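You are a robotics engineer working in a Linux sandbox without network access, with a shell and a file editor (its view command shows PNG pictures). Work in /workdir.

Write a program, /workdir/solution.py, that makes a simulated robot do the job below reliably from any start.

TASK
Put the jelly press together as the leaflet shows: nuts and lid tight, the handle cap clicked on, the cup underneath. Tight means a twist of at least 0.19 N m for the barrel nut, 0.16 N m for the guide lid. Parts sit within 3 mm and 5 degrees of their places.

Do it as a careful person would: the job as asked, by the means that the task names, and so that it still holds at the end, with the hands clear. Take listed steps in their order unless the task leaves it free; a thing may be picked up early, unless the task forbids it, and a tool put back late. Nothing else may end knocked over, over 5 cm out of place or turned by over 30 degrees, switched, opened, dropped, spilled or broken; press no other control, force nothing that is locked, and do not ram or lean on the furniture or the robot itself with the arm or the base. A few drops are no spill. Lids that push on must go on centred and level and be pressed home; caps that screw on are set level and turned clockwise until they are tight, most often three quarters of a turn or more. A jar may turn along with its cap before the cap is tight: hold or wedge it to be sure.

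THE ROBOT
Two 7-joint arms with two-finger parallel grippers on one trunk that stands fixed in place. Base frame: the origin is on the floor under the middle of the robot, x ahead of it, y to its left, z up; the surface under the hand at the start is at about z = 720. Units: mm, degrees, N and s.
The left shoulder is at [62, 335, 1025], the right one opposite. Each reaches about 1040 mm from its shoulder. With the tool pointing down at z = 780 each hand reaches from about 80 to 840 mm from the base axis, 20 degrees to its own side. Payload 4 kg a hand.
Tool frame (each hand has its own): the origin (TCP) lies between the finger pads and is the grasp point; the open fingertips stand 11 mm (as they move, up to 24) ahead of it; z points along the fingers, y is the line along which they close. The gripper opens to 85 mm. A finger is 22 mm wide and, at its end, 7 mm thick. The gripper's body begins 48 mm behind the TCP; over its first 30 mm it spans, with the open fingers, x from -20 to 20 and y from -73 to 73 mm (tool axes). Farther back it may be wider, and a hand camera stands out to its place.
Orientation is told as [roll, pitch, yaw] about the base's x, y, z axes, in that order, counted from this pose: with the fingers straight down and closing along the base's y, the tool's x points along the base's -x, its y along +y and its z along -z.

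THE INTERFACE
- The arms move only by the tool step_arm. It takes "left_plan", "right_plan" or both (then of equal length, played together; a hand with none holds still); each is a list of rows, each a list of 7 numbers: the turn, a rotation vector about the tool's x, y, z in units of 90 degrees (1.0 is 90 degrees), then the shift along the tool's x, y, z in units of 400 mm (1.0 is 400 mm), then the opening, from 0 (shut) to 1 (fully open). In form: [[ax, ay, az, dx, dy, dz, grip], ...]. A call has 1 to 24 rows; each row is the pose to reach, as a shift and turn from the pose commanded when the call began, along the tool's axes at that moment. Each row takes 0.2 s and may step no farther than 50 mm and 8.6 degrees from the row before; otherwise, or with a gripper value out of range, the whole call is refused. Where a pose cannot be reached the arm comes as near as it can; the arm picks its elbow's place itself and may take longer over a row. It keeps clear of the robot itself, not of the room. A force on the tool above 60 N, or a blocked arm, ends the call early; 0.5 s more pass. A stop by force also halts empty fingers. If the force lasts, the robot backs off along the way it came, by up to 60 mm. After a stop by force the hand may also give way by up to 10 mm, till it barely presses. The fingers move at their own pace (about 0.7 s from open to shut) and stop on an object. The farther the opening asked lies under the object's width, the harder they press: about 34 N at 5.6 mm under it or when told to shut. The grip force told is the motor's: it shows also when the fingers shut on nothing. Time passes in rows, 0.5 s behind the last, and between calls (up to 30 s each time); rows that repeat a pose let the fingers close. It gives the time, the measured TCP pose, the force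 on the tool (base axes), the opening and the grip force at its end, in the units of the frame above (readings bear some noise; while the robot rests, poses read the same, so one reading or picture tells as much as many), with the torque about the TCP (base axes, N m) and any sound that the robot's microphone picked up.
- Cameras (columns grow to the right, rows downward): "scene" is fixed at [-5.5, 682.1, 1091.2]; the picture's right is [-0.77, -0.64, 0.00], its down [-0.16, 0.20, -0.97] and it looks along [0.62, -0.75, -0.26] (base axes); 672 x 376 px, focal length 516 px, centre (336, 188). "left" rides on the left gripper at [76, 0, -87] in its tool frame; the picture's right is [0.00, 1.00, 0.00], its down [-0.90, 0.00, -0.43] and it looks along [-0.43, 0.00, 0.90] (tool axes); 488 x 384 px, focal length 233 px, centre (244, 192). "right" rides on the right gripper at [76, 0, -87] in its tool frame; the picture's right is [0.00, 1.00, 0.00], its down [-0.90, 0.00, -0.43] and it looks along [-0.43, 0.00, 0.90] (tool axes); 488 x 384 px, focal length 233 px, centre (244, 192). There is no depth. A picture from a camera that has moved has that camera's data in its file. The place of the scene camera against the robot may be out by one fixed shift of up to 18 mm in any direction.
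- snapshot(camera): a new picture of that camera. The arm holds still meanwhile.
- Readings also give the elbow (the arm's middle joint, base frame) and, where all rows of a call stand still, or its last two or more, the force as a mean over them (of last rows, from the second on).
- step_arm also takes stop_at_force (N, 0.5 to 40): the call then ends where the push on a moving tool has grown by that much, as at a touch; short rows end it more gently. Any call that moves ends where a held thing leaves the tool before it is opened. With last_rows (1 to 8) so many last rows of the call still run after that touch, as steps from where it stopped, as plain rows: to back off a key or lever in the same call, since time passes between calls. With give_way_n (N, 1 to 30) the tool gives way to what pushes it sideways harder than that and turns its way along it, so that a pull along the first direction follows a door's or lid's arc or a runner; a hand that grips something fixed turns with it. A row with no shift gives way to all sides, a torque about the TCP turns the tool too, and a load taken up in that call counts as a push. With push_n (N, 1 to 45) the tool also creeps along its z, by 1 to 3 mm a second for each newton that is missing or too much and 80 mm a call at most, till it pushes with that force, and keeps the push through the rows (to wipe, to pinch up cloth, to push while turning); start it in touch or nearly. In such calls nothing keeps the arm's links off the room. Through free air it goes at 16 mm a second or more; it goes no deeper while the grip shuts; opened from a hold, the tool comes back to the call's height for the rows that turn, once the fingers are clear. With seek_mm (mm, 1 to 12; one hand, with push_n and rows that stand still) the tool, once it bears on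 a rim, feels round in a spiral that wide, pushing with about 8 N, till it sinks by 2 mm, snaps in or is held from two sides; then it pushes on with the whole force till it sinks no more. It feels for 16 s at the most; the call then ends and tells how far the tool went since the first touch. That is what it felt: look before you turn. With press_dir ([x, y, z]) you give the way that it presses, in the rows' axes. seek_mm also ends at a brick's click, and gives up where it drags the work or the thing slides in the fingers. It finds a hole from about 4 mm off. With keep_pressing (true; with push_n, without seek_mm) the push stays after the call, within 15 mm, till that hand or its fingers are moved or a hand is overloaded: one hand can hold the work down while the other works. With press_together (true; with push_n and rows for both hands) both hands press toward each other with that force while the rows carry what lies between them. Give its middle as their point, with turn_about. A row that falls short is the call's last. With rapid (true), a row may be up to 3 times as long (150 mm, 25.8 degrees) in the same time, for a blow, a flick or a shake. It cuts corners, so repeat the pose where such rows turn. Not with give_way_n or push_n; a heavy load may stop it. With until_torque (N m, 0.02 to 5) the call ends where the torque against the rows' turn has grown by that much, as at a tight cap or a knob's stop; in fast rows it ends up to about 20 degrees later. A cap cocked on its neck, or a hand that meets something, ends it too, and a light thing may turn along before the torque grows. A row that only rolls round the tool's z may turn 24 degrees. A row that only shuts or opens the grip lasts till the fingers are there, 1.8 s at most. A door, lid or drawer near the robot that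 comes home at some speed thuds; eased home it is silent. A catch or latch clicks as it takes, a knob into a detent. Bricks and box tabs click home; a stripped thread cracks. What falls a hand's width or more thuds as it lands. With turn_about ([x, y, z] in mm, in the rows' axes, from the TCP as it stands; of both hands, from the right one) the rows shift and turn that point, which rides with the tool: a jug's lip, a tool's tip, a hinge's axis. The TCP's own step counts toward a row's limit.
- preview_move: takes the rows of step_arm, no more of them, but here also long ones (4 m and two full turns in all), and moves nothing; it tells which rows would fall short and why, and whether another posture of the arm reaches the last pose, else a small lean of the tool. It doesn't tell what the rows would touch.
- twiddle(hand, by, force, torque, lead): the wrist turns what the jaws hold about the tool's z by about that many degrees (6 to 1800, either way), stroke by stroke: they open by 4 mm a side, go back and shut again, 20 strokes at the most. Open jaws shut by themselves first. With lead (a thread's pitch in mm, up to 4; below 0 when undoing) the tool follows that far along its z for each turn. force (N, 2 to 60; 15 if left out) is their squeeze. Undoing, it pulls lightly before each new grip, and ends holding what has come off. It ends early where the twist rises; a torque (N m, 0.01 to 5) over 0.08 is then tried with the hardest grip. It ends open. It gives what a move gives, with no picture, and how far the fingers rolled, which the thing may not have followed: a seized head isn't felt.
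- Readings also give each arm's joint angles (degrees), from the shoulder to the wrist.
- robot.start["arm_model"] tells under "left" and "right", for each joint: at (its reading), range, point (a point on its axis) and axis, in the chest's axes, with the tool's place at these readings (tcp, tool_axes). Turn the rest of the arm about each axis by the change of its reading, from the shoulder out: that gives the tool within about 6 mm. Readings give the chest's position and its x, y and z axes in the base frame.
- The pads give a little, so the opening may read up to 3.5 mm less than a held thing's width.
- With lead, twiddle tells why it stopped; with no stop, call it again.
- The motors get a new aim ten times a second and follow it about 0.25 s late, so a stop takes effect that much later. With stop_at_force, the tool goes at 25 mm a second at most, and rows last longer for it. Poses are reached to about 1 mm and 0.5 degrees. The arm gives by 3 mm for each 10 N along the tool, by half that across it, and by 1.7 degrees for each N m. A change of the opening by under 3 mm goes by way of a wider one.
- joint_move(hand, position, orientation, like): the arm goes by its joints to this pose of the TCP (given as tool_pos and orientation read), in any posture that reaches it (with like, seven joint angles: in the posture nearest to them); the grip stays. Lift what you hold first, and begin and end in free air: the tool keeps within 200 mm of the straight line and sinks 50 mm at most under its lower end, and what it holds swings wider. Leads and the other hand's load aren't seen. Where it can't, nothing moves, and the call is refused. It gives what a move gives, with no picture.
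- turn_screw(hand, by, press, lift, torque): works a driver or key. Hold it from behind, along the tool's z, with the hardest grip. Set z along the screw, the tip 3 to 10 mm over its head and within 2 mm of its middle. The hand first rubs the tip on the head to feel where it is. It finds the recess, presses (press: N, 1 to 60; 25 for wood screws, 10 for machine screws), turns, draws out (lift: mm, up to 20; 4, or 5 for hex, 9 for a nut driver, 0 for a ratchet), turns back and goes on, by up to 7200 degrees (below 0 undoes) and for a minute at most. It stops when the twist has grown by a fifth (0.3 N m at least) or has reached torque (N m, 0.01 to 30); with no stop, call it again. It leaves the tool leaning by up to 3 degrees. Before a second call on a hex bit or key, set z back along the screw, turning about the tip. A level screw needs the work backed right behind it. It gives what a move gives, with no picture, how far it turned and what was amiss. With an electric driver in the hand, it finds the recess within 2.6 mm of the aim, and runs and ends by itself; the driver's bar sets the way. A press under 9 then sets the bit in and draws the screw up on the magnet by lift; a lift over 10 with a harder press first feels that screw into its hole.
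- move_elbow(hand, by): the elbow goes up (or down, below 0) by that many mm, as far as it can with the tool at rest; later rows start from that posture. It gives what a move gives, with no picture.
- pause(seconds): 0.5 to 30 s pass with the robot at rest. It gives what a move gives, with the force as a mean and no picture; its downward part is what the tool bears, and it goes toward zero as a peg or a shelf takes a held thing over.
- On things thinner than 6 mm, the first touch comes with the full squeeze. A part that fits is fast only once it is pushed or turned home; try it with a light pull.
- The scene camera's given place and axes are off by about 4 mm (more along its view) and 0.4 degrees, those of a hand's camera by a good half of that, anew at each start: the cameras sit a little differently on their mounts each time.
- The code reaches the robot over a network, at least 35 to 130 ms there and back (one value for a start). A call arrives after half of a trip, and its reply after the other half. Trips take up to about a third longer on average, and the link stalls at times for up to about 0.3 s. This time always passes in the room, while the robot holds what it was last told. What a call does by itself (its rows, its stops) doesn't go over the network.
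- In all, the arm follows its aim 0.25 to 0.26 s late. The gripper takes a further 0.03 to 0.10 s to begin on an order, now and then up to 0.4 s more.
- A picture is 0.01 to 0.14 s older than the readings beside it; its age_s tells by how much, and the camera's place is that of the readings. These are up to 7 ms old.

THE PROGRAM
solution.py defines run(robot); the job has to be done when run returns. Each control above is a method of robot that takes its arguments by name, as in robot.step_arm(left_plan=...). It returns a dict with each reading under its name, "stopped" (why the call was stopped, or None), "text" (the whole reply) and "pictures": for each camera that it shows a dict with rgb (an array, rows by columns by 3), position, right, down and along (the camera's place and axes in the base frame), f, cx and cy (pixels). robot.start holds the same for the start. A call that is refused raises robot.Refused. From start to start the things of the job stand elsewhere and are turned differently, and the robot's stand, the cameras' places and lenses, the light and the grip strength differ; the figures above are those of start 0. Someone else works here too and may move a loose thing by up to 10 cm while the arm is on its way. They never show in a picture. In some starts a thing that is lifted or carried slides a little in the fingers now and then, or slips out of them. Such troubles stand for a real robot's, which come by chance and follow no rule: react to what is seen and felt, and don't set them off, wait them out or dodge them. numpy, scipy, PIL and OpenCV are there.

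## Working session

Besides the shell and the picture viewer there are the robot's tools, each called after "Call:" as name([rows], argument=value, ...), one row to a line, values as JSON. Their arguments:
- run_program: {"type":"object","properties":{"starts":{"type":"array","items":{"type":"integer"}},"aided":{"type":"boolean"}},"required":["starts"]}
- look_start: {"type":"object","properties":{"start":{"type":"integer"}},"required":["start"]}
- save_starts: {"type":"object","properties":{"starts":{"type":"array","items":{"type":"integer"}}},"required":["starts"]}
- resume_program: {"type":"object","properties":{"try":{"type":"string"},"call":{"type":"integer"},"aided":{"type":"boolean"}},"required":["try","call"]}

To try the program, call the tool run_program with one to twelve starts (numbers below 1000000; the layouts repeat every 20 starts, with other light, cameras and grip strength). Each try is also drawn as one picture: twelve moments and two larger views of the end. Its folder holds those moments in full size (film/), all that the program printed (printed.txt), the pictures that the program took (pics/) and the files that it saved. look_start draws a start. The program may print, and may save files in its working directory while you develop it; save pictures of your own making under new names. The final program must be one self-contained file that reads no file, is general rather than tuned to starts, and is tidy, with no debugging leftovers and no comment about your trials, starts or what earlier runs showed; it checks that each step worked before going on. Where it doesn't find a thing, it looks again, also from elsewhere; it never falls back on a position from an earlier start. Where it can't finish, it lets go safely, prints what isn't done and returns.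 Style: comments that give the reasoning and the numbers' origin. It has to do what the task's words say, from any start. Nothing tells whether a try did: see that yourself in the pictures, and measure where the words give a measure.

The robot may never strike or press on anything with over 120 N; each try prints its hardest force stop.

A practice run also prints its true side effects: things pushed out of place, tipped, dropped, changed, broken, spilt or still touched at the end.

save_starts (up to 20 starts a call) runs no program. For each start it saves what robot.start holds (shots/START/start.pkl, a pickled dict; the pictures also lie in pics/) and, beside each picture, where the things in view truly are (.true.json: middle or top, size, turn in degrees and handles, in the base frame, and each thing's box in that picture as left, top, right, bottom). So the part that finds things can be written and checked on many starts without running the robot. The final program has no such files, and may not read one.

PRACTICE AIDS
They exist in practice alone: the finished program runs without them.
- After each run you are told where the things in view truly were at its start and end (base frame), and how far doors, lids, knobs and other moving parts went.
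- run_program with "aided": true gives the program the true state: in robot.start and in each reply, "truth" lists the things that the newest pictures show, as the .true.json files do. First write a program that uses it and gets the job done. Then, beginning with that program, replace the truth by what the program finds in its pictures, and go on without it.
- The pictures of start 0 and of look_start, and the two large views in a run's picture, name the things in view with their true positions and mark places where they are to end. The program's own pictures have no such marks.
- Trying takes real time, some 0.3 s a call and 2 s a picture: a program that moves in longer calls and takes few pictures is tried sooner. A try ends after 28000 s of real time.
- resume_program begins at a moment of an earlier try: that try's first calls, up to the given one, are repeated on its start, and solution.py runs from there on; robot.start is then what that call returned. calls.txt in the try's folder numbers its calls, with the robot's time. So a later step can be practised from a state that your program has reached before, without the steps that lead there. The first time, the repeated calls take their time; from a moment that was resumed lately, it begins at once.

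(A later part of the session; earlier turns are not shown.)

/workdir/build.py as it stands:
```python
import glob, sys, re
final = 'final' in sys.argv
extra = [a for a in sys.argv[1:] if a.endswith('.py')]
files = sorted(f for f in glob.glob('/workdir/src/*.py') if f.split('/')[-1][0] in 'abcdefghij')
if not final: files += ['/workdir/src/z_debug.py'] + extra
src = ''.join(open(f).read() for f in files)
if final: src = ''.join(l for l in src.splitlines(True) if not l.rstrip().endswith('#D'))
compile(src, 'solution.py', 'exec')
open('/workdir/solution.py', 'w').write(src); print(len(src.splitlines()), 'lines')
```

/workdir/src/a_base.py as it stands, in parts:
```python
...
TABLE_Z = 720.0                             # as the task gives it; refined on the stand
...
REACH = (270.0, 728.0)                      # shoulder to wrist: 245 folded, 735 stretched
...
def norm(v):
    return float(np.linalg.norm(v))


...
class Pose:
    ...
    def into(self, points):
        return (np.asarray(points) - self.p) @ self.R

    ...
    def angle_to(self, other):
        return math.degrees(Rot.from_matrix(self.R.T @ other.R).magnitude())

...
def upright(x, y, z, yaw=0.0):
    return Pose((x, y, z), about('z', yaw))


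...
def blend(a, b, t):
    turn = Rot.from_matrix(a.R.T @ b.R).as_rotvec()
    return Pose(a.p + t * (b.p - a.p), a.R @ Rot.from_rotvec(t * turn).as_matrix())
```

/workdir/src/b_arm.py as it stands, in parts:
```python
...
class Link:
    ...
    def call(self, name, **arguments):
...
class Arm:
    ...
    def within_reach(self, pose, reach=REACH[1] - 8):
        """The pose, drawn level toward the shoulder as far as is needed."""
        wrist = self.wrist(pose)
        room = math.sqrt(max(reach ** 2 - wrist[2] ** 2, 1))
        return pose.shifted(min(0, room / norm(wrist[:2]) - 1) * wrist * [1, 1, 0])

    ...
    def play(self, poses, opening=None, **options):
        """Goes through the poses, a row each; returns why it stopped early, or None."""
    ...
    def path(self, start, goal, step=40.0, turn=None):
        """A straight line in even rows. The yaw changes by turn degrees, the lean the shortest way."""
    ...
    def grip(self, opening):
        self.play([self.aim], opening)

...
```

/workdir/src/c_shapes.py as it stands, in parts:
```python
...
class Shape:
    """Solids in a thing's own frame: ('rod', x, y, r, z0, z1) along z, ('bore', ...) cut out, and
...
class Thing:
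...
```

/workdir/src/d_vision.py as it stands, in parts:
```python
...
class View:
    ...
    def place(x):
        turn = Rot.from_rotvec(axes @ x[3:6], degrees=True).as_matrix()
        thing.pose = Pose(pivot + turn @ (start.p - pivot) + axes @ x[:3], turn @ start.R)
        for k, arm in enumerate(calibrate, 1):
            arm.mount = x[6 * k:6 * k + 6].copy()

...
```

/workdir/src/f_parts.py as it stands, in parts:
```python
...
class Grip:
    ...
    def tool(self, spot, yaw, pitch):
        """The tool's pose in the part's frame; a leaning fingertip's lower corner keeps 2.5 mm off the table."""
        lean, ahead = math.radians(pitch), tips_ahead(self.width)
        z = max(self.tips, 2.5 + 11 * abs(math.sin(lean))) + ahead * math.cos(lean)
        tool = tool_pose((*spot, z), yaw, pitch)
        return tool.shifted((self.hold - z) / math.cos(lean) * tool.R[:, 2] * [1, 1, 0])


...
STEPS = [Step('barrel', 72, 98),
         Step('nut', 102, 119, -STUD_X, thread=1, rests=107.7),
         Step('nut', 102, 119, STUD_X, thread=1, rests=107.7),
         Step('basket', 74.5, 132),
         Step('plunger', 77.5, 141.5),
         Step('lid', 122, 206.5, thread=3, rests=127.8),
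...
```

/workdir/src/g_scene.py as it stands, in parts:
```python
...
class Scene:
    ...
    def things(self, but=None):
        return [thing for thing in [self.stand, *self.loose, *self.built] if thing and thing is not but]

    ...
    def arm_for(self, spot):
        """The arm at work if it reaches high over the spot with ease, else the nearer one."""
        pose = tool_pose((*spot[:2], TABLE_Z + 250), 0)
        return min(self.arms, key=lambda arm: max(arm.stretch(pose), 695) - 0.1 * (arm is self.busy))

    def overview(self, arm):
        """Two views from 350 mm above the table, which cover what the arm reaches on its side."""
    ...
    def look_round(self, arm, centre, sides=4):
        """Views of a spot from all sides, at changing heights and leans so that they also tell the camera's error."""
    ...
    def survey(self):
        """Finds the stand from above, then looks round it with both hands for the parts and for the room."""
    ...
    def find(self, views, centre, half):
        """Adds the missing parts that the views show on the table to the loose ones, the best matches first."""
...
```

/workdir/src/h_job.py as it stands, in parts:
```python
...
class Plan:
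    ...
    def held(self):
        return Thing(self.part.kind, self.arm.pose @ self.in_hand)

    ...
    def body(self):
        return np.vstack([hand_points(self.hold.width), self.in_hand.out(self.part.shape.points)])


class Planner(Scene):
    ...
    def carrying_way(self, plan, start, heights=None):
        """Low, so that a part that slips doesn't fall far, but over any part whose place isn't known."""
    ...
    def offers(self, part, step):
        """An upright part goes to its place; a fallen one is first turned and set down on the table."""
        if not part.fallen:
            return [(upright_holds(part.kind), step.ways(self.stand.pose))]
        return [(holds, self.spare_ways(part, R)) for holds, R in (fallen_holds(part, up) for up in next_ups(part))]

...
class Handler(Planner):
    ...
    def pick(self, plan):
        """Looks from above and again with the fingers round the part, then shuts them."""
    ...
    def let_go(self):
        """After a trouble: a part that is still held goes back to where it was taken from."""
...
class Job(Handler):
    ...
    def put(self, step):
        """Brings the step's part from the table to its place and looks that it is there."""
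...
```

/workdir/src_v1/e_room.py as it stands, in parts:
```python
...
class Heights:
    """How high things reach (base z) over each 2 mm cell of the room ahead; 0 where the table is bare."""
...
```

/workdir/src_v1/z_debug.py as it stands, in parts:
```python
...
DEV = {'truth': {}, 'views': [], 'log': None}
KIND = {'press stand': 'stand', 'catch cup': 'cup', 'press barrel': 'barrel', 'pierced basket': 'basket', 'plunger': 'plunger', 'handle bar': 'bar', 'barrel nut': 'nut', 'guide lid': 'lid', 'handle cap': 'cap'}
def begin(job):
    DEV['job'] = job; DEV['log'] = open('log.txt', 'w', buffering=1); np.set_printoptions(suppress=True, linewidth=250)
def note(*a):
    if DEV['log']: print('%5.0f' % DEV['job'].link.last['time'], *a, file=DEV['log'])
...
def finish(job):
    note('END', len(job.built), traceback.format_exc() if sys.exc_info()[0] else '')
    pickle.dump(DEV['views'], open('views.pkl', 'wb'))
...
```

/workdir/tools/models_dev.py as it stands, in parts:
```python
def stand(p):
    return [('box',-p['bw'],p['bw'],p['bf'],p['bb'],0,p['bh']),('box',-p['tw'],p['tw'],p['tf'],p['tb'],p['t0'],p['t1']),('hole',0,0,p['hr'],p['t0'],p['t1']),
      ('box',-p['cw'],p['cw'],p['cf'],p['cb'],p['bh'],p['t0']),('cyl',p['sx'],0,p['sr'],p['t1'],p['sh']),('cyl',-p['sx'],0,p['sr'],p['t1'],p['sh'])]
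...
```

View /workdir/view/a.png

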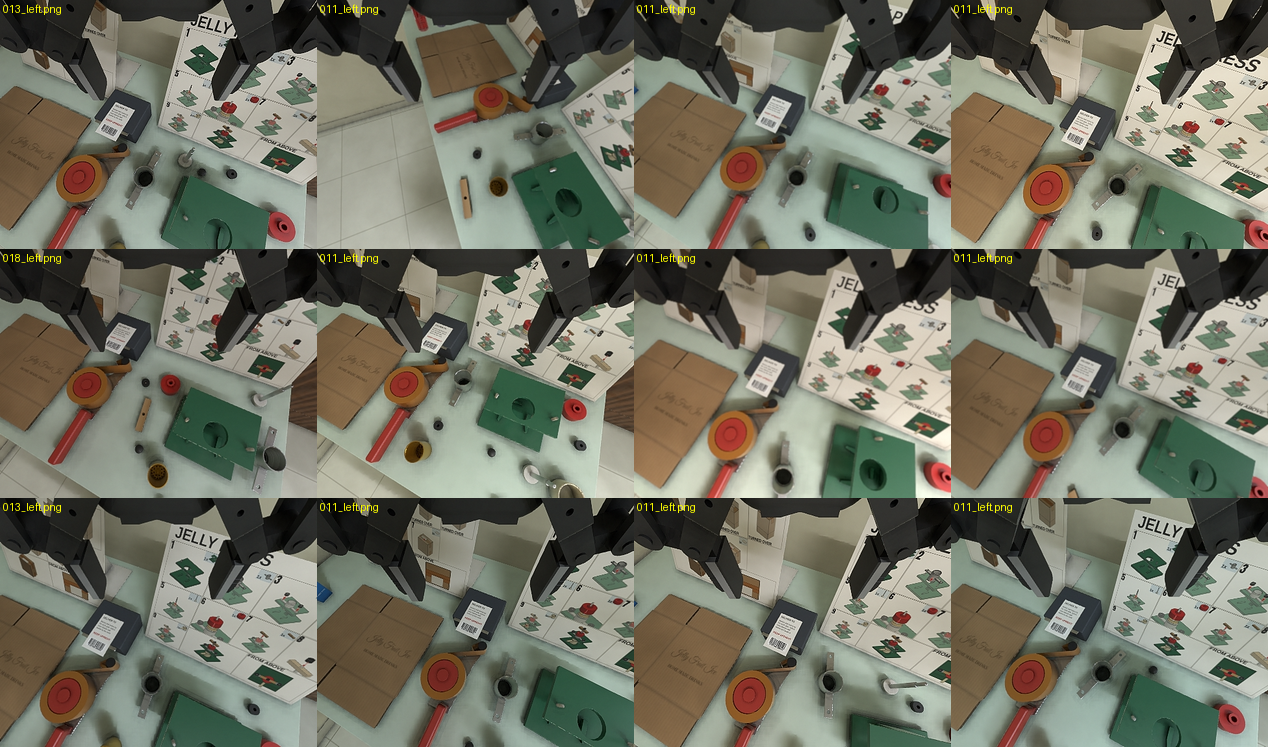

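```bash
cd /workdir
cat > src/x_drop.py <<'E'


# dev only: drops parts on purpose and records how they lie
def drop_on_way(job, plan, dice, lowest=50):
    arm = plan.arm
    route = job.carrying_way(plan, arm.aim)
    poses = [arm.within_reach(pose, REACH[1] + 5) for pose in arm.path(arm.aim, route[0], 22)] + route[1:]
    fine, at = [], arm.aim
    for pose in poses:
        n = max(1, math.ceil(max(norm(pose.p - at.p) / 48, at.angle_to(pose) / 8.4)))
        fine += [blend(at, pose, (k + 1) / n) for k in range(n)]; at = pose
    high = [k for k, pose in enumerate(fine) if (pose @ plan.in_hand).p[2] > TABLE_Z + lowest] or [len(fine) - 1]
    k = min(int(dice.choice(high)) - 1, len(fine) - 1); k = max(k, 0)
    first = max(0, k - 12)
    if first: arm.play(fine[:first])
    rest = (fine[k:k + 4] + [fine[-1]] * 4)[:4]
    rows = arm.rows(fine[first:k], 0) + arm.rows(rest, min(85, plan.hold.width + 8))
    reply = job.link.call('step_arm', **{arm.side + '_plan': rows})
    arm.aim = arm.pose; arm.opening = min(85, plan.hold.width + 8)
    arm.grip(0)
    note('DROP', plan.part.kind, k, 'of', len(fine), 'from', job.stand.pose.into((fine[min(k + 1, len(fine) - 1)] @ plan.in_hand).p).round())


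def run(robot):
    job = Job(robot); begin(job)
    dice = np.random.default_rng(int(abs(robot.start['left_tool_pos'][0] * 10 + robot.start['right_wrist_force'][0] * 1000 + robot.start['left_wrist_force'][1] * 100)))
    k0 = int(dice.choice([0, 0, 0, 1, 3, 3, 3, 4, 5, 6]))
    cases = []
    try:
        job.survey()
        job.missing = lambda: []
        job.carrying_way = lambda plan, start, heights=None: plan.arm.route(start, plan.tool(plan.way[0]), plan.body(), heights or Heights(job.likely_room, job.things(plan.part)), 20, low=True)
        for k, step in enumerate(STEPS):
            for attempt in range(2):
                try:
                    if k < k0:
                        job.put(step); job.built[-1].pose = step.place(job.stand.pose, step.rests); break
                    parts = [p for p in job.loose if p.kind == step.kind]
                    if not parts: break
                    part = parts[0]
                    plan = job.plan(part, job.offers(part, step))
                    if not plan: break
                    job.pick(plan); drop_on_way(job, plan, dice); job.under_way = None
                    spot = plan.held.pose.p; i0 = len(DEV['views'])
                    job.look_round(job.arm_for(spot), spot, 3)
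                    def truth():
                        T = [t for v in DEV['views'][i0:] for t in v['truth'] if KIND.get(t['name']) == step.kind]
                        T = [t for t in T if all(norm(o.middle - t['centre']) > 10 for o in job.things() if o.kind == step.kind) and all(norm(np.subtract(c['truth']['centre'], t['centre'])) > 10 for c in cases if c['truth'] and c['kind'] == step.kind)]
                        return T[-1] if T else None
                    if not truth(): job.overview(job.arms[0]); job.overview(job.arms[1])
                    t = truth(); i1 = len(DEV['views'])
                    if t and t['centre'][2] > 700:
                        c = np.array(t['centre'])
                        box = Thing('junk', upright(*c[:2], TABLE_Z), Shape(('rod', 0, 0, max(t['size']) / 2, 0, t['foot_top_z'][1] - TABLE_Z)))
                        job.room, job.likely_room = Heights(job.room, [box]), Heights(job.likely_room, [box])
                        job.look_round(job.arm_for(c), c, 4); t = truth()
                    cases.append(dict(kind=step.kind, step=k, spot=spot, views=(i0, i1, len(DEV['views'])), truth=t))
                    note('LIES', step.kind, t and (job.stand.pose.into(t['centre']).round(), t['tilt'], np.subtract(t['foot_top_z'], 720)))
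                    break
                except Trouble as trouble:
                    note('TROUBLE', trouble)
                    try:
                        job.let_go(); del job.missing
                        spot = job.doubt if job.doubt is not None else job.stand.pose.p
                        job.missing = lambda: [step.kind] if not [p for p in job.loose if p.kind == step.kind] else []
                        job.find(job.look_round(job.arm_for(spot), spot, 3), spot, 170)
                    except Trouble as trouble: note('TROUBLE', trouble)
                    job.missing = lambda: []
    finally:
        pickle.dump(cases, open('cases.pkl', 'wb')); finish(job)
E
python3 build.py src/x_drop.py
```

```text
1645 lines
```

Call:
run_program(starts=[0,1,2,3,4,5,7,9,12,14,18,19], aided=true)

```text
start 0: the program ran to its end; ended at 573 s after 334 calls; force stops 0; side effects: none; picture: runs/021_start0/film.png
truly, at the start (base frame, mm): press stand middle [500.0, 68.0, 779.0], turned -90.0 degrees; catch cup middle [318.0, -54.0, 741.0], turned -17.0 degrees; press barrel middle [525.0, 244.0, 750.0], turned -3.0 degrees; pierced basket middle [354.0, 228.0, 753.0], turned -80.0 degrees; plunger middle [614.0, 166.0, 784.0], turned 71.0 degrees; handle bar middle [345.0, 103.0, 727.0], turned -81.0 degrees; barrel nut middle [634.0, 40.0, 728.0], turned -12.0 degrees; barrel nut middle [287.0, 45.0, 728.0], turned -151.0 degrees; guide lid middle [565.0, -86.0, 736.0], turned 63.0 degrees; handle cap middle [605.0, 113.0, 728.0], turned 19.0 degrees; address label middle [618.0, 376.0, 795.0], turned -90.0 degrees; red tape gun middle [422.0, 373.0, 749.0], turned 2.0 degrees; label feeder middle [651.0, 376.0, 757.0], turned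 -90.0 degrees; brown carton right wall middle [447.0, 546.0, 724.0], turned to 2.0 degrees (shut 90.0, open 0.0); brown carton back wall middle [447.0, 576.0, 731.0], turned to 178.0 degrees (shut 90.0, open 0.0); brown carton back top flap middle [572.0, 576.0, 731.0], turned to 0.0 degrees (shut 90.0, open 0.0)
truly, at the end (base frame, mm): press stand middle [500.0, 68.0, 779.0], turned -90.0 degrees; catch cup middle [311.0, 70.0, 741.0], turned -113.0 degrees; press barrel middle [516.0, 190.0, 750.0], turned -29.0 degrees; pierced basket middle [348.0, 193.0, 742.0], turned 96.0 degrees; plunger middle [600.0, 162.0, 784.0], turned 79.0 degrees; handle bar middle [373.0, 76.0, 727.0], turned -91.0 degrees; barrel nut middle [599.0, 31.0, 728.0], turned -29.0 degrees; barrel nut middle [287.0, 45.0, 728.0], turned -160.0 degrees; guide lid middle [559.0, -68.0, 736.0], turned 60.0 degrees; handle cap middle [605.0, 113.0, 728.0], turned 19.0 degrees; red tape gun middle [422.0, 373.0, 749.0], turned 2.0 degrees; address label middle [618.0, 376.0, 795.0], turned -90.0 degrees
truly, parts that move: brown carton right wall turns from 90 (shut) to 0 (open) degrees: 2 at the start, 2 to 2 on the way, 2 at the end; brown carton back wall turns from 90 (shut) to 0 (open) degrees: 178 at the start, 178 to 178 on the way, 178 at the end; brown carton back top flap turns from 90 (shut) to 0 (open) degrees: 0 at the start, 0 to 0 on the way, 0 at the end; brown carton right bottom flap turns from 90 (shut) to 0 (open) degrees: -0 at the start, -0 to -0 on the way, -0 at the end; brown carton right top flap turns from 90 (shut) to 0 (open) degrees: -0 at the start, -0 to -0 on the way, -0 at the end; brown carton back bottom flap turns from 90 (shut) to 0 (open) degrees: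 0 at the start, 0 to 0 on the way, 0 at the end

start 1: the program ran to its end; ended at 568 s after 338 calls; force stops 0; side effects: none; picture: runs/021_start1/film.png
truly, at the start (base frame, mm): press stand middle [578.0, 13.0, 779.0], turned -135.0 degrees; catch cup middle [419.0, -51.0, 741.0], turned 130.0 degrees; press barrel middle [728.0, 92.0, 750.0], turned -57.0 degrees; pierced basket middle [543.0, 153.0, 753.0], turned -101.0 degrees; plunger middle [594.0, -163.0, 784.0], turned 75.0 degrees; handle bar middle [488.0, 215.0, 727.0], turned -145.0 degrees; barrel nut middle [602.0, 234.0, 728.0], turned -164.0 degrees; barrel nut middle [402.0, 87.0, 728.0], turned -84.0 degrees; guide lid middle [508.0, -150.0, 736.0], turned 42.0 degrees; handle cap middle [351.0, 44.0, 728.0], turned 104.0 degrees; leaflet middle [775.0, -170.0, 853.0], turned -135.0 degrees; red tape gun middle [739.0, 284.0, 749.0], turned -43.0 degrees
truly, at the end (base frame, mm): press stand middle [578.0, 13.0, 779.0], turned -135.0 degrees; catch cup middle [461.0, 99.0, 741.0], turned -165.0 degrees; press barrel middle [571.0, 19.0, 822.0], turned -135.0 degrees; pierced basket middle [522.0, 129.0, 741.0], turned -135.0 degrees; plunger middle [584.0, -70.0, 881.0], turned 90.0 degrees; handle bar middle [555.0, 98.0, 741.0], turned -136.0 degrees; barrel nut middle [617.0, 66.0, 836.0], turned 179.0 degrees; barrel nut middle [525.0, -26.0, 836.0], turned -78.0 degrees; guide lid middle [513.0, -156.0, 736.0], turned 43.0 degrees; handle cap middle [543.0, 18.0, 742.0], turned 108.0 degrees; red tape gun middle [739.0, 284.0, 749.0], turned -43.0 degrees; leaflet middle [775.0, -170.0, 853.0], turned -135.0 degrees; address label middle [880.0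, 147.0, 795.0], turned -135.0 degrees
truly, parts that move: brown carton back top flap turns from 90 (shut) to 0 (open) degrees: 0 at the start, 0 to 0 on the way, 0 at the end; brown carton back wall turns from 90 (shut) to 0 (open) degrees: 178 at the start, 178 to 178 on the way, 178 at the end; brown carton right bottom flap turns from 90 (shut) to 0 (open) degrees: -0 at the start, -0 to -0 on the way, -0 at the end; brown carton back bottom flap turns from 90 (shut) to 0 (open) degrees: 0 at the start, 0 to 0 on the way, 0 at the end

start 2: the program ran to its end; ended at 485 s after 290 calls; force stops 0; side effects: none; picture: runs/021_start2/film.png
truly, at the start (base frame, mm): press stand middle [498.0, 74.0, 779.0], turned -89.0 degrees; catch cup middle [339.0, -88.0, 741.0], turned 26.0 degrees; press barrel middle [541.0, 232.0, 750.0], turned -21.0 degrees; pierced basket middle [318.0, 258.0, 753.0], turned 74.0 degrees; plunger middle [453.0, -137.0, 784.0], turned 152.0 degrees; handle bar middle [302.0, 128.0, 727.0], turned -11.0 degrees; barrel nut middle [477.0, -62.0, 728.0], turned 126.0 degrees; barrel nut middle [328.0, 59.0, 728.0], turned -113.0 degrees; guide lid middle [576.0, -77.0, 736.0], turned -104.0 degrees; handle cap middle [607.0, 114.0, 728.0], turned 149.0 degrees; address label middle [618.0, 376.0, 795.0], turned -90.0 degrees; red tape gun middle [421.0, 373.0, 749.0], turned 2.0 degrees; leaflet middle [747.0, 74.0, 853.0], turned -91.0 degrees; label feeder middle [651.0, 376.0, 757.0], turned -90.0 degrees
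truly, at the end (base frame, mm): press stand middle [498.0, 74.0, 779.0], turned -89.0 degrees; catch cup middle [314.0, -69.0, 741.0], turned 132.0 degrees; press barrel middle [488.0, 74.0, 822.0], turned -90.0 degrees; pierced basket middle [425.0, 138.0, 767.0], turned 54.0 degrees; plunger middle [550.0, -109.0, 732.0], turned -46.0 degrees; handle bar middle [375.0, 84.0, 727.0], turned -82.0 degrees; barrel nut middle [488.0, 9.0, 836.0], turned 133.0 degrees; barrel nut middle [487.0, 139.0, 836.0], turned -80.0 degrees; guide lid middle [576.0, -77.0, 736.0], turned -104.0 degrees; handle cap middle [611.0, 109.0, 728.0], turned 148.0 degrees; red tape gun middle [421.0, 373.0, 749.0], turned 2.0 degrees; address label middle [618.0, 376.0, 795.0], turned -90.0 degrees; brown carton back wall middle [447.0, 576.0, 731.0], turned to 178.0 degrees (shut 90.0, open 0.0); brown carton right bottom flap middle [325.0, 546.0, 724.0], turned to -0.0 degrees (shut 90.0, open 0.0); brown carton back bottom flap middle [321.0, 576.0, 731.0], turned to 0.0 degrees (shut 90.0, open 0.0); brown carton back top flap middle [572.0, 576.0, 731.0], turned to 0.0 degrees (shut 90.0, open 0.0)
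truly, parts that move: brown carton right wall turns from 90 (shut) to 0 (open) degrees: 2 at the start, 2 to 2 on the way, 2 at the end; brown carton back wall turns from 90 (shut) to 0 (open) degrees: 178 at the start, 178 to 178 on the way, 178 at the end; brown carton right top flap turns from 90 (shut) to 0 (open) degrees: -0 at the start, -0 to -0 on the way, -0 at the end; brown carton right bottom flap turns from 90 (shut) to 0 (open) degrees: -0 at the start, -0 to -0 on the way, -0 at the end; brown carton back bottom flap turns from 90 (shut) to 0 (open) degrees: 0 at the start, 0 to 0 on the way, 0 at the end; brown carton back top flap turns from 90 (shut) to 0 (open) degrees: 0 at the start, 0 to 0 on the way, 0 at the end

start 3: the program ran to its end; ended at 627 s after 353 calls; force stops 0; side effects: none; picture: runs/021_start3/film.png
truly, at the start (base frame, mm): press stand middle [568.0, 15.0, 779.0], turned 94.0 degrees; catch cup middle [411.0, -147.0, 741.0], turned 78.0 degrees; press barrel middle [547.0, 200.0, 750.0], turned -5.0 degrees; pierced basket middle [366.0, 208.0, 753.0], turned -120.0 degrees; plunger middle [531.0, -146.0, 784.0], turned -110.0 degrees; handle bar middle [372.0, 44.0, 727.0], turned -88.0 degrees; barrel nut middle [420.0, -13.0, 728.0], turned -126.0 degrees; barrel nut middle [445.0, 119.0, 728.0], turned -100.0 degrees; guide lid middle [698.0, -171.0, 736.0], turned -80.0 degrees; handle cap middle [362.0, -54.0, 728.0], turned -137.0 degrees; red tape gun middle [471.0, 323.0, 749.0], turned 2.0 degrees; address label middle [668.0, 326.0, 795.0], turned -90.0 degrees; label feeder middle [701.0, 326.0, 757.0], turned -90.0 degrees; brown carton right wall middle [497.0, 496.0, 724.0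], turned to 2.0 degrees (shut 90.0, open 0.0); brown carton right top flap middle [618.0, 496.0, 724.0], turned to -0.0 degrees (shut 90.0, open 0.0); brown carton back wall middle [497.0, 526.0, 731.0], turned to 178.0 degrees (shut 90.0, open 0.0)
truly, at the end (base frame, mm): press stand middle [568.0, 15.0, 779.0], turned 94.0 degrees; catch cup middle [563.0, 79.0, 838.0], turned 102.0 degrees; press barrel middle [491.0, 179.0, 750.0], turned -31.0 degrees; pierced basket middle [419.0, 144.0, 741.0], turned -141.0 degrees; plunger middle [578.0, -214.0, 721.0], turned 170.0 degrees; handle bar middle [385.0, 42.0, 727.0], turned -89.0 degrees; barrel nut middle [542.0, -38.0, 825.0], turned -125.0 degrees; barrel nut middle [389.0, 127.0, 728.0], turned 30.0 degrees; guide lid middle [575.0, 19.0, 834.0], turned -35.0 degrees; handle cap middle [449.0, -28.0, 728.0], turned -148.0 degrees; address label middle [668.0, 326.0, 795.0], turned -90.0 degrees; red tape gun middle [471.0, 323.0, 749.0], turned 2.0 degrees; label feeder middle [701.0, 326.0, 757.0], turned -90.0 degrees; leaflet middle [856.0, 36.0, 853.0], turned -91.0 degrees
truly, parts that move: brown carton right wall turns from 90 (shut) to 0 (open) degrees: 2 at the start, 2 to 2 on the way, 2 at the end; brown carton right top flap turns from 90 (shut) to 0 (open) degrees: -0 at the start, -0 to -0 on the way, -0 at the end; brown carton back wall turns from 90 (shut) to 0 (open) degrees: 178 at the start, 178 to 178 on the way, 178 at the end; brown carton right bottom flap turns from 90 (shut) to 0 (open) degrees: -0 at the start, -0 to -0 on the way, -0 at the end; brown carton back bottom flap turns from 90 (shut) to 0 (open) degrees: 0 at the start, 0 to 0 on the way, 0 at the end; brown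 carton back top flap turns from 90 (shut) to 0 (open) degrees: 0 at the start, 0 to 0 on the way, 0 at the end; brown carton left wall turns from 90 (shut) to 0 (open) degrees: 2 at the start, 2 to 2 on the way, 2 at the end

start 4: the program ran to its end; ended at 674 s after 388 calls; force stops 0; side effects: none; picture: runs/021_start4/film.png
truly, at the start (base frame, mm): press stand middle [450.0, 18.0, 779.0], turned -90.0 degrees; catch cup middle [282.0, -120.0, 741.0], turned 91.0 degrees; press barrel middle [489.0, 183.0, 750.0], turned 177.0 degrees; pierced basket middle [278.0, 202.0, 753.0], turned 161.0 degrees; plunger middle [449.0, -110.0, 784.0], turned -29.0 degrees; handle bar middle [289.0, 99.0, 727.0], turned -53.0 degrees; barrel nut middle [257.0, 14.0, 728.0], turned 165.0 degrees; barrel nut middle [302.0, 18.0, 728.0], turned -75.0 degrees; guide lid middle [579.0, -114.0, 736.0], turned 0.0 degrees; handle cap middle [205.0, 31.0, 728.0], turned 53.0 degrees; address label middle [568.0, 326.0, 795.0], turned -90.0 degrees; red tape gun middle [372.0, 323.0, 749.0], turned 2.0 degrees; label feeder middle [601.0, 326.0, 757.0], turned -90.0 degrees; leaflet middle [733.0, 27.0, 853.0], turned -89.0 degrees
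truly, at the end (base frame, mm): press stand middle [450.0, 18.0, 779.0], turned -90.0 degrees; catch cup middle [291.0, 25.0, 741.0], turned -112.0 degrees; press barrel middle [440.0, 18.0, 822.0], turned 90.0 degrees; pierced basket middle [378.0, 82.0, 767.0], turned 147.0 degrees; plunger middle [451.0, 22.0, 798.0], turned 68.0 degrees; handle bar middle [210.0, 1.0, 727.0], turned 3.0 degrees; barrel nut middle [294.0, -21.0, 728.0], turned 164.0 degrees; barrel nut middle [271.0, -9.0, 728.0], turned 131.0 degrees; guide lid middle [556.0, -91.0, 736.0], turned 16.0 degrees; address label middle [568.0, 326.0, 795.0], turned -90.0 degrees; brown carton back wall middle [397.0, 526.0, 731.0], turned to 178.0 degrees (shut 90.0, open 0.0); brown carton right wall middle [397.0, 496.0, 724.0], turned to 2.0 degrees (shut 90.0, open 0.0); brown carton back top flap middle [522.0, 526.0, 731.0], turned to 0.0 degrees (shut 90.0, open 0.0); brown carton right top flap middle [518.0, 496.0, 724.0], turned to -0.0 degrees (shut 90.0, open 0.0); red tape gun middle [372.0, 323.0, 749.0], turned 2.0 degrees; brown carton back bottom flap middle [272.0, 526.0, 731.0], turned to 0.0 degrees (shut 90.0, open 0.0)
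truly, parts that move: brown carton right top flap turns from 90 (shut) to 0 (open) degrees: -0 at the start, -0 to -0 on the way, -0 at the end; brown carton back top flap turns from 90 (shut) to 0 (open) degrees: 0 at the start, 0 to 0 on the way, 0 at the end; brown carton right wall turns from 90 (shut) to 0 (open) degrees: 2 at the start, 2 to 2 on the way, 2 at the end; brown carton back wall turns from 90 (shut) to 0 (open) degrees: 178 at the start, 178 to 178 on the way, 178 at the end; brown carton back bottom flap turns from 90 (shut) to 0 (open) degrees: 0 at the start, 0 to 0 on the way, 0 at the end

start 5: the program ran to its end; ended at 447 s after 255 calls; force stops 0; side effects: none; picture: runs/021_start5/film.png
truly, at the start (base frame, mm): press stand middle [544.0, 57.0, 779.0], turned 179.0 degrees; catch cup middle [314.0, -35.0, 741.0], turned -4.0 degrees; press barrel middle [575.0, 223.0, 750.0], turned -27.0 degrees; pierced basket middle [378.0, 113.0, 753.0], turned 146.0 degrees; plunger middle [404.0, -54.0, 784.0], turned 56.0 degrees; handle bar middle [284.0, 91.0, 727.0], turned -94.0 degrees; barrel nut middle [355.0, 202.0, 728.0], turned 45.0 degrees; barrel nut middle [437.0, -120.0, 728.0], turned -57.0 degrees; guide lid middle [588.0, -83.0, 736.0], turned 35.0 degrees; handle cap middle [308.0, 229.0, 728.0], turned -38.0 degrees; red tape gun middle [422.0, 373.0, 749.0], turned 2.0 degrees; address label middle [618.0, 376.0, 795.0], turned -90.0 degrees
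truly, at the end (base frame, mm): press stand middle [544.0, 57.0, 779.0], turned 179.0 degrees; catch cup middle [314.0, -35.0, 741.0], turned -4.0 degrees; press barrel middle [545.0, 66.0, 822.0], turned -1.0 degrees; pierced basket middle [333.0, 81.0, 742.0], turned 18.0 degrees; plunger middle [385.0, -49.0, 732.0], turned 132.0 degrees; handle bar middle [284.0, 91.0, 727.0], turned -94.0 degrees; barrel nut middle [480.0, 68.0, 836.0], turned 44.0 degrees; barrel nut middle [610.0, 65.0, 836.0], turned -37.0 degrees; guide lid middle [586.0, -74.0, 736.0], turned 36.0 degrees; handle cap middle [436.0, 143.0, 730.0], turned -72.0 degrees; red tape gun middle [422.0, 373.0, 749.0], turned 2.0 degrees; address label middle [618.0, 376.0, 795.0], turned -90.0 degrees; leaflet middle [777.0, 77.0, 853.0], turned -93.0 degrees; brown carton right wall middle [447.0, 546.0, 724.0], turned to 2.0 degrees (shut 90.0, open 0.0); brown carton back wall middle [447.0, 576.0, 731.0], turned to 178.0 degrees (shut 90.0, open 0.0); label feeder middle [651.0, 376.0, 757.0], turned -90.0 degrees
truly, parts that move: brown carton right wall turns from 90 (shut) to 0 (open) degrees: 2 at the start, 2 to 2 on the way, 2 at the end; brown carton back wall turns from 90 (shut) to 0 (open) degrees: 178 at the start, 178 to 178 on the way, 178 at the end; brown carton right bottom flap turns from 90 (shut) to 0 (open) degrees: -0 at the start, -0 to -0 on the way, -0 at the end; brown carton back bottom flap turns from 90 (shut) to 0 (open) degrees: 0 at the start, 0 to 0 on the way, 0 at the end; brown carton right top flap turns from 90 (shut) to 0 (open) degrees: -0 at the start, -0 to -0 on the way, -0 at the end

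start 7: the program ran to its end; ended at 502 s after 301 calls; force stops 0; side effects: none; picture: runs/021_start7/film.png
truly, at the start (base frame, mm): press stand middle [500.0, 18.0, 779.0], turned -90.0 degrees; catch cup middle [330.0, -124.0, 741.0], turned 126.0 degrees; press barrel middle [534.0, 182.0, 750.0], turned 154.0 degrees; pierced basket middle [334.0, 170.0, 753.0], turned -30.0 degrees; plunger middle [494.0, -154.0, 784.0], turned 76.0 degrees; handle bar middle [351.0, -7.0, 727.0], turned 25.0 degrees; barrel nut middle [360.0, 79.0, 728.0], turned -25.0 degrees; barrel nut middle [419.0, 185.0, 728.0], turned 60.0 degrees; guide lid middle [576.0, -155.0, 736.0], turned 85.0 degrees; handle cap middle [420.0, -172.0, 728.0], turned -33.0 degrees; address label middle [618.0, 326.0, 795.0], turned -90.0 degrees; red tape gun middle [421.0, 323.0, 749.0], turned 2.0 degrees; label feeder middle [651.0, 326.0, 757.0], turned -90.0 degrees; leaflet middle [738.0, 31.0, 853.0], turned -93.0 degrees; brown carton right wall middle [447.0, 496.0, 724.0], turned to 2.0 degrees (shut 90.0, open 0.0); brown carton right top flap middle [568.0, 496.0, 724.0], turned to -0.0 degrees (shut 90.0, open 0.0)
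truly, at the end (base frame, mm): press stand middle [500.0, 18.0, 779.0], turned -90.0 degrees; catch cup middle [357.0, -9.0, 741.0], turned -105.0 degrees; press barrel middle [491.0, 17.0, 822.0], turned 90.0 degrees; pierced basket middle [491.0, 17.0, 828.0], turned -38.0 degrees; plunger middle [585.0, -126.0, 732.0], turned 40.0 degrees; handle bar middle [342.0, 61.0, 729.0], turned 78.0 degrees; barrel nut middle [490.0, -47.0, 836.0], turned -35.0 degrees; barrel nut middle [490.0, 83.0, 836.0], turned 50.0 degrees; guide lid middle [569.0, -166.0, 736.0], turned 89.0 degrees; handle cap middle [434.0, -138.0, 728.0], turned -17.0 degrees; brown carton back wall middle [447.0, 526.0, 731.0], turned to 178.0 degrees (shut 90.0, open 0.0); brown carton right wall middle [447.0, 496.0, 724.0], turned to 2.0 degrees (shut 90.0, open 0.0); red tape gun middle [421.0, 323.0, 749.0], turned 2.0 degrees; address label middle [618.0, 326.0, 795.0], turned -90.0 degrees; brown carton back bottom flap middle [321.0, 526.0, 731.0], turned to 0.0 degrees (shut 90.0, open 0.0); brown carton right bottom flap middle [325.0, 496.0, 724.0], turned to -0.0 degrees (shut 90.0, open 0.0)
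truly, parts that move: brown carton right wall turns from 90 (shut) to 0 (open) degrees: 2 at the start, 2 to 2 on the way, 2 at the end; brown carton right top flap turns from 90 (shut) to 0 (open) degrees: -0 at the start, -0 to -0 on the way, -0 at the end; brown carton back wall turns from 90 (shut) to 0 (open) degrees: 178 at the start, 178 to 178 on the way, 178 at the end; brown carton back bottom flap turns from 90 (shut) to 0 (open) degrees: 0 at the start, 0 to 0 on the way, 0 at the end; brown carton right bottom flap turns from 90 (shut) to 0 (open) degrees: -0 at the start, -0 to -0 on the way, -0 at the end; brown carton back top flap turns from 90 (shut) to 0 (open) degrees: 0 at the start, 0 to 0 on the way, 0 at the end; brown carton left wall turns from 90 (shut) to 0 (open) degrees: 2 at the start, 2 to 2 on the way, 2 at the end

start 9: the program ran to its end; ended at 490 s after 302 calls; force stops 0; side effects: none; picture: runs/021_start9/film.png
truly, at the start (base frame, mm): press stand middle [504.0, 135.0, 779.0], turned -79.0 degrees; catch cup middle [334.0, -18.0, 741.0], turned -128.0 degrees; press barrel middle [474.0, 290.0, 750.0], turned 0.0 degrees; pierced basket middle [316.0, 317.0, 753.0], turned -85.0 degrees; plunger middle [436.0, -23.0, 784.0], turned 164.0 degrees; handle bar middle [361.0, 106.0, 727.0], turned -76.0 degrees; barrel nut middle [630.0, 103.0, 728.0], turned 0.0 degrees; barrel nut middle [320.0, 242.0, 728.0], turned 155.0 degrees; guide lid middle [573.0, -34.0, 736.0], turned -69.0 degrees; handle cap middle [361.0, 190.0, 728.0], turned 127.0 degrees; red tape gun middle [421.0, 423.0, 749.0], turned 2.0 degrees; address label middle [618.0, 426.0, 795.0], turned -90.0 degrees; label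 feeder middle [651.0, 426.0, 757.0], turned -90.0 degrees; leaflet middle [769.0, 128.0, 853.0], turned -90.0 degrees; brown carton right wall middle [447.0, 596.0, 724.0], turned to 2.0 degrees (shut 90.0, open 0.0)
truly, at the end (base frame, mm): press stand middle [503.0, 135.0, 779.0], turned -79.0 degrees; catch cup middle [348.0, 27.0, 741.0], turned -117.0 degrees; press barrel middle [493.0, 132.0, 822.0], turned -80.0 degrees; pierced basket middle [494.0, 133.0, 828.0], turned -102.0 degrees; plunger middle [494.0, 132.0, 862.0], turned -175.0 degrees; handle bar middle [335.0, 100.0, 729.0], turned -77.0 degrees; barrel nut middle [506.0, 69.0, 836.0], turned -11.0 degrees; barrel nut middle [481.0, 197.0, 836.0], turned 157.0 degrees; guide lid middle [529.0, 24.0, 736.0], turned -68.0 degrees; handle cap middle [431.0, 155.0, 742.0], turned 128.0 degrees; red tape gun middle [421.0, 423.0, 749.0], turned 2.0 degrees; address label middle [618.0, 426.0, 795.0], turned -90.0 degrees; brown carton right wall middle [447.0, 596.0, 724.0], turned to 2.0 degrees (shut 90.0, open 0.0); brown carton back wall middle [447.0, 626.0, 731.0], turned to 178.0 degrees (shut 90.0, open 0.0); label feeder middle [651.0, 426.0, 757.0], turned -90.0 degrees; brown carton right bottom flap middle [325.0, 596.0, 724.0], turned to -0.0 degrees (shut 90.0, open 0.0)
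truly, parts that move: brown carton right wall turns from 90 (shut) to 0 (open) degrees: 2 at the start, 2 to 2 on the way, 2 at the end; brown carton back wall turns from 90 (shut) to 0 (open) degrees: 178 at the start, 178 to 178 on the way, 178 at the end; brown carton right top flap turns from 90 (shut) to 0 (open) degrees: -0 at the start, -0 to -0 on the way, -0 at the end; brown carton right bottom flap turns from 90 (shut) to 0 (open) degrees: -0 at the start, -0 to -0 on the way, -0 at the end; brown carton back bottom flap turns from 90 (shut) to 0 (open) degrees: 0 at the start, 0 to 0 on the way, 0 at the end

start 12: the program ran to its end; ended at 508 s after 316 calls; force stops 0; side effects: none; picture: runs/021_start12/film.png
truly, at the start (base frame, mm): press stand middle [638.0, 119.0, 779.0], turned -83.0 degrees; catch cup middle [479.0, -29.0, 741.0], turned -86.0 degrees; press barrel middle [645.0, 295.0, 750.0], turned -9.0 degrees; pierced basket middle [470.0, 170.0, 753.0], turned 145.0 degrees; plunger middle [392.0, 175.0, 784.0], turned -39.0 degrees; handle bar middle [404.0, 80.0, 727.0], turned 29.0 degrees; barrel nut middle [455.0, 295.0, 728.0], turned -136.0 degrees; barrel nut middle [480.0, 91.0, 728.0], turned 16.0 degrees; guide lid middle [635.0, -50.0, 736.0], turned -173.0 degrees; handle cap middle [435.0, 248.0, 728.0], turned 19.0 degrees; red tape gun middle [522.0, 423.0, 749.0], turned 2.0 degrees; address label middle [718.0, 426.0, 795.0], turned -90.0 degrees; brown carton right bottom flap middle [426.0, 596.0, 724.0], turned to -0.0 degrees (shut 90.0, open 0.0); brown carton right wall middle [547.0, 596.0, 724.0], turned to 2.0 degrees (shut 90.0, open 0.0); label feeder middle [751.0, 426.0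, 757.0], turned -90.0 degrees; brown carton back bottom flap middle [422.0, 626.0, 731.0], turned to 0.0 degrees (shut 90.0, open 0.0)
truly, at the end (base frame, mm): press stand middle [638.0, 119.0, 779.0], turned -83.0 degrees; catch cup middle [498.0, 55.0, 741.0], turned -91.0 degrees; press barrel middle [628.0, 117.0, 822.0], turned -83.0 degrees; plunger middle [629.0, 117.0, 863.0], turned -41.0 degrees; handle bar middle [527.0, 170.0, 736.0], turned -178.0 degrees; barrel nut middle [636.0, 53.0, 836.0], turned -159.0 degrees; barrel nut middle [620.0, 182.0, 836.0], turned 34.0 degrees; guide lid middle [628.0, 117.0, 864.0], turned -162.0 degrees; handle cap middle [447.0, 175.0, 728.0], turned 154.0 degrees; leaflet middle [848.0, 138.0, 853.0], turned -90.0 degrees; red tape gun middle [522.0, 423.0, 749.0], turned 2.0 degrees; address label middle [718.0, 426.0, 795.0], turned -90.0 degrees
truly, parts that move: brown carton right bottom flap turns from 90 (shut) to 0 (open) degrees: -0 at the start, -0 to -0 on the way, -0 at the end; brown carton right wall turns from 90 (shut) to 0 (open) degrees: 2 at the start, 2 to 2 on the way, 2 at the end; brown carton back bottom flap turns from 90 (shut) to 0 (open) degrees: 0 at the start, 0 to 0 on the way, 0 at the end; brown carton back wall turns from 90 (shut) to 0 (open) degrees: 178 at the start, 178 to 178 on the way, 178 at the end; brown carton right top flap turns from 90 (shut) to 0 (open) degrees: -0 at the start, -0 to -0 on the way, -0 at the end; brown carton back top flap turns from 90 (shut) to 0 (open) degrees: 0 at the start, 0 to 0 on the way, 0 at the end

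start 14: the program ran to its end; ended at 685 s after 376 calls; force stops 0; side effects: press basket on the floor; picture: runs/021_start14/film.png
truly, at the start (base frame, mm): press stand middle [468.0, -52.0, 779.0], turned -77.0 degrees; catch cup middle [395.0, -223.0, 741.0], turned -89.0 degrees; press barrel middle [564.0, 123.0, 750.0], turned 17.0 degrees; pierced basket middle [368.0, 107.0, 753.0], turned 41.0 degrees; plunger middle [622.0, -24.0, 784.0], turned -20.0 degrees; handle bar middle [297.0, -123.0, 727.0], turned 125.0 degrees; barrel nut middle [312.0, -21.0, 728.0], turned 136.0 degrees; barrel nut middle [604.0, -92.0, 728.0], turned -143.0 degrees; guide lid middle [580.0, -203.0, 736.0], turned -105.0 degrees; handle cap middle [290.0, 133.0, 728.0], turned 117.0 degrees; address label middle [618.0, 276.0, 795.0], turned -90.0 degrees; red tape gun middle [421.0, 273.0, 749.0], turned 2.0 degrees; label feeder middle [651.0, 276.0, 757.0], turned -90.0 degrees; leaflet middle [781.0, -16.0, 853.0], turned -91.0 degrees; brown carton right top flap middle [568.0, 446.0, 724.0], turned to -0.0 degrees (shut 90.0, open 0.0); brown carton right wall middle [447.0, 446.0, 724.0], turned to 2.0 degrees (shut 90.0, open 0.0)
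truly, at the end (base frame, mm): press stand middle [468.0, -52.0, 779.0], turned -77.0 degrees; catch cup middle [346.0, -231.0, 741.0], turned -18.0 degrees; press barrel middle [548.0, 102.0, 750.0], turned 4.0 degrees; pierced basket middle [506.0, -650.0, 22.0], turned 53.0 degrees; plunger middle [621.0, -24.0, 784.0], turned -12.0 degrees; handle bar middle [431.0, -78.0, 824.0], turned 106.0 degrees; barrel nut middle [384.0, -8.0, 742.0], turned 52.0 degrees; guide lid middle [513.0, -112.0, 833.0], turned -89.0 degrees; handle cap middle [451.0, -47.0, 742.0], turned 82.0 degrees
truly, parts that move: brown carton right top flap turns from 90 (shut) to 0 (open) degrees: -0 at the start, -0 to -0 on the way, -0 at the end; brown carton right wall turns from 90 (shut) to 0 (open) degrees: 2 at the start, 2 to 2 on the way, 2 at the end; brown carton right bottom flap turns from 90 (shut) to 0 (open) degrees: -0 at the start, -0 to -0 on the way, -0 at the end; brown carton back top flap turns from 90 (shut) to 0 (open) degrees: 0 at the start, 0 to 0 on the way, 0 at the end; brown carton back wall turns from 90 (shut) to 0 (open) degrees: 178 at the start, 178 to 178 on the way, 178 at the end; brown carton back bottom flap turns from 90 (shut) to 0 (open) degrees: 0 at the start, 0 to 0 on the way, 0 at the end; brown carton left wall turns from 90 (shut) to 0 (open) degrees: 2 at the start, 2 to 2 on the way, 2 at the end

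start 18: the program ran to its end; ended at 560 s after 341 calls; force stops 0; side effects: none; picture: runs/021_start18/film.png
truly, at the start (base frame, mm): press stand middle [450.0, -32.0, 779.0], turned -90.0 degrees; catch cup middle [296.0, -143.0, 741.0], turned -95.0 degrees; press barrel middle [477.0, 135.0, 750.0], turned 18.0 degrees; pierced basket middle [263.0, 153.0, 753.0], turned -24.0 degrees; plunger middle [425.0, -184.0, 784.0], turned 31.0 degrees; handle bar middle [265.0, -22.0, 727.0], turned -84.0 degrees; barrel nut middle [572.0, -56.0, 728.0], turned 155.0 degrees; barrel nut middle [336.0, -74.0, 728.0], turned 131.0 degrees; guide lid middle [554.0, -174.0, 736.0], turned 49.0 degrees; handle cap middle [576.0, 14.0, 728.0], turned 178.0 degrees; address label middle [568.0, 276.0, 795.0], turned -90.0 degrees; leaflet middle [719.0, -28.0, 853.0], turned -90.0 degrees; red tape gun middle [371.0, 273.0, 749.0], turned 2.0 degrees; label feeder middle [601.0, 276.0, 757.0], turned -90.0 degrees
truly, at the end (base frame, mm): press stand middle [450.0, -32.0, 779.0], turned -90.0 degrees; catch cup middle [281.0, -51.0, 741.0], turned -79.0 degrees; press barrel middle [440.0, -31.0, 822.0], turned -90.0 degrees; pierced basket middle [347.0, 67.0, 753.0], turned -28.0 degrees; plunger middle [437.0, -27.0, 798.0], turned 25.0 degrees; handle bar middle [271.0, -17.0, 727.0], turned -105.0 degrees; barrel nut middle [440.0, -97.0, 836.0], turned 147.0 degrees; barrel nut middle [440.0, 33.0, 836.0], turned 141.0 degrees; guide lid middle [532.0, -137.0, 738.0], turned 2.0 degrees; handle cap middle [490.0, -13.0, 825.0], turned -179.0 degrees; red tape gun middle [371.0, 273.0, 749.0], turned 2.0 degrees; address label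 middle [568.0, 276.0, 795.0], turned -90.0 degrees; leaflet middle [719.0, -28.0, 853.0], turned -90.0 degrees
truly, parts that move: brown carton right wall turns from 90 (shut) to 0 (open) degrees: 2 at the start, 2 to 2 on the way, 2 at the end; brown carton back top flap turns from 90 (shut) to 0 (open) degrees: 0 at the start, 0 to 0 on the way, 0 at the end; brown carton right top flap turns from 90 (shut) to 0 (open) degrees: -0 at the start, -0 to -0 on the way, -0 at the end; brown carton back wall turns from 90 (shut) to 0 (open) degrees: 178 at the start, 178 to 178 on the way, 178 at the end; brown carton back bottom flap turns from 90 (shut) to 0 (open) degrees: 0 at the start, 0 to 0 on the way, 0 at the end; brown carton right bottom flap turns from 90 (shut) to 0 (open) degrees: -0 at the start, -0 to -0 on the way, -0 at the end

start 19: the program ran to its end; ended at 490 s after 306 calls; force stops 0; side effects: none; picture: runs/021_start19/film.png
truly, at the start (base frame, mm): press stand middle [576.0, 17.0, 779.0], turned -138.0 degrees; catch cup middle [375.0, 35.0, 741.0], turned 118.0 degrees; press barrel middle [699.0, 139.0, 750.0], turned -56.0 degrees; pierced basket middle [601.0, 252.0, 753.0], turned 54.0 degrees; plunger middle [736.0, -27.0, 784.0], turned 73.0 degrees; handle bar middle [444.0, 115.0, 727.0], turned 149.0 degrees; barrel nut middle [422.0, -37.0, 728.0], turned 40.0 degrees; barrel nut middle [506.0, 191.0, 728.0], turned -27.0 degrees; guide lid middle [570.0, -196.0, 736.0], turned 46.0 degrees; handle cap middle [477.0, 155.0, 728.0], turned 19.0 degrees; leaflet middle [796.0, -184.0, 853.0], turned -136.0 degrees
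truly, at the end (base frame, mm): press stand middle [576.0, 17.0, 779.0], turned -138.0 degrees; catch cup middle [418.0, 133.0, 741.0], turned -67.0 degrees; press barrel middle [570.0, 25.0, 822.0], turned -138.0 degrees; plunger middle [570.0, 25.0, 863.0], turned 75.0 degrees; handle bar middle [468.0, 135.0, 727.0], turned 127.0 degrees; barrel nut middle [521.0, -19.0, 836.0], turned 43.0 degrees; barrel nut middle [618.0, 68.0, 836.0], turned -24.0 degrees; guide lid middle [570.0, 25.0, 864.0], turned 68.0 degrees; handle cap middle [535.0, 195.0, 728.0], turned 113.0 degrees; red tape gun middle [739.0, 284.0, 749.0], turned -43.0 degrees
truly, parts that move: brown carton right top flap turns from 90 (shut) to 0 (open) degrees: -0 at the start, -0 to -0 on the way, -0 at the end; brown carton back wall turns from 90 (shut) to 0 (open) degrees: 178 at the start, 178 to 178 on the way, 178 at the end; brown carton right wall turns from 90 (shut) to 0 (open) degrees: 2 at the start, 2 to 2 on the way, 2 at the end; brown carton right bottom flap turns from 90 (shut) to 0 (open) degrees: -0 at the start, -0 to -0 on the way, -0 at the end; brown carton back bottom flap turns from 90 (shut) to 0 (open) degrees: 0 at the start, 0 to 0 on the way, 0 at the end; brown carton back top flap turns from 90 (shut) to 0 (open) degrees: 0 at the start, 0 to 0 on the way, 0 at the end
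```

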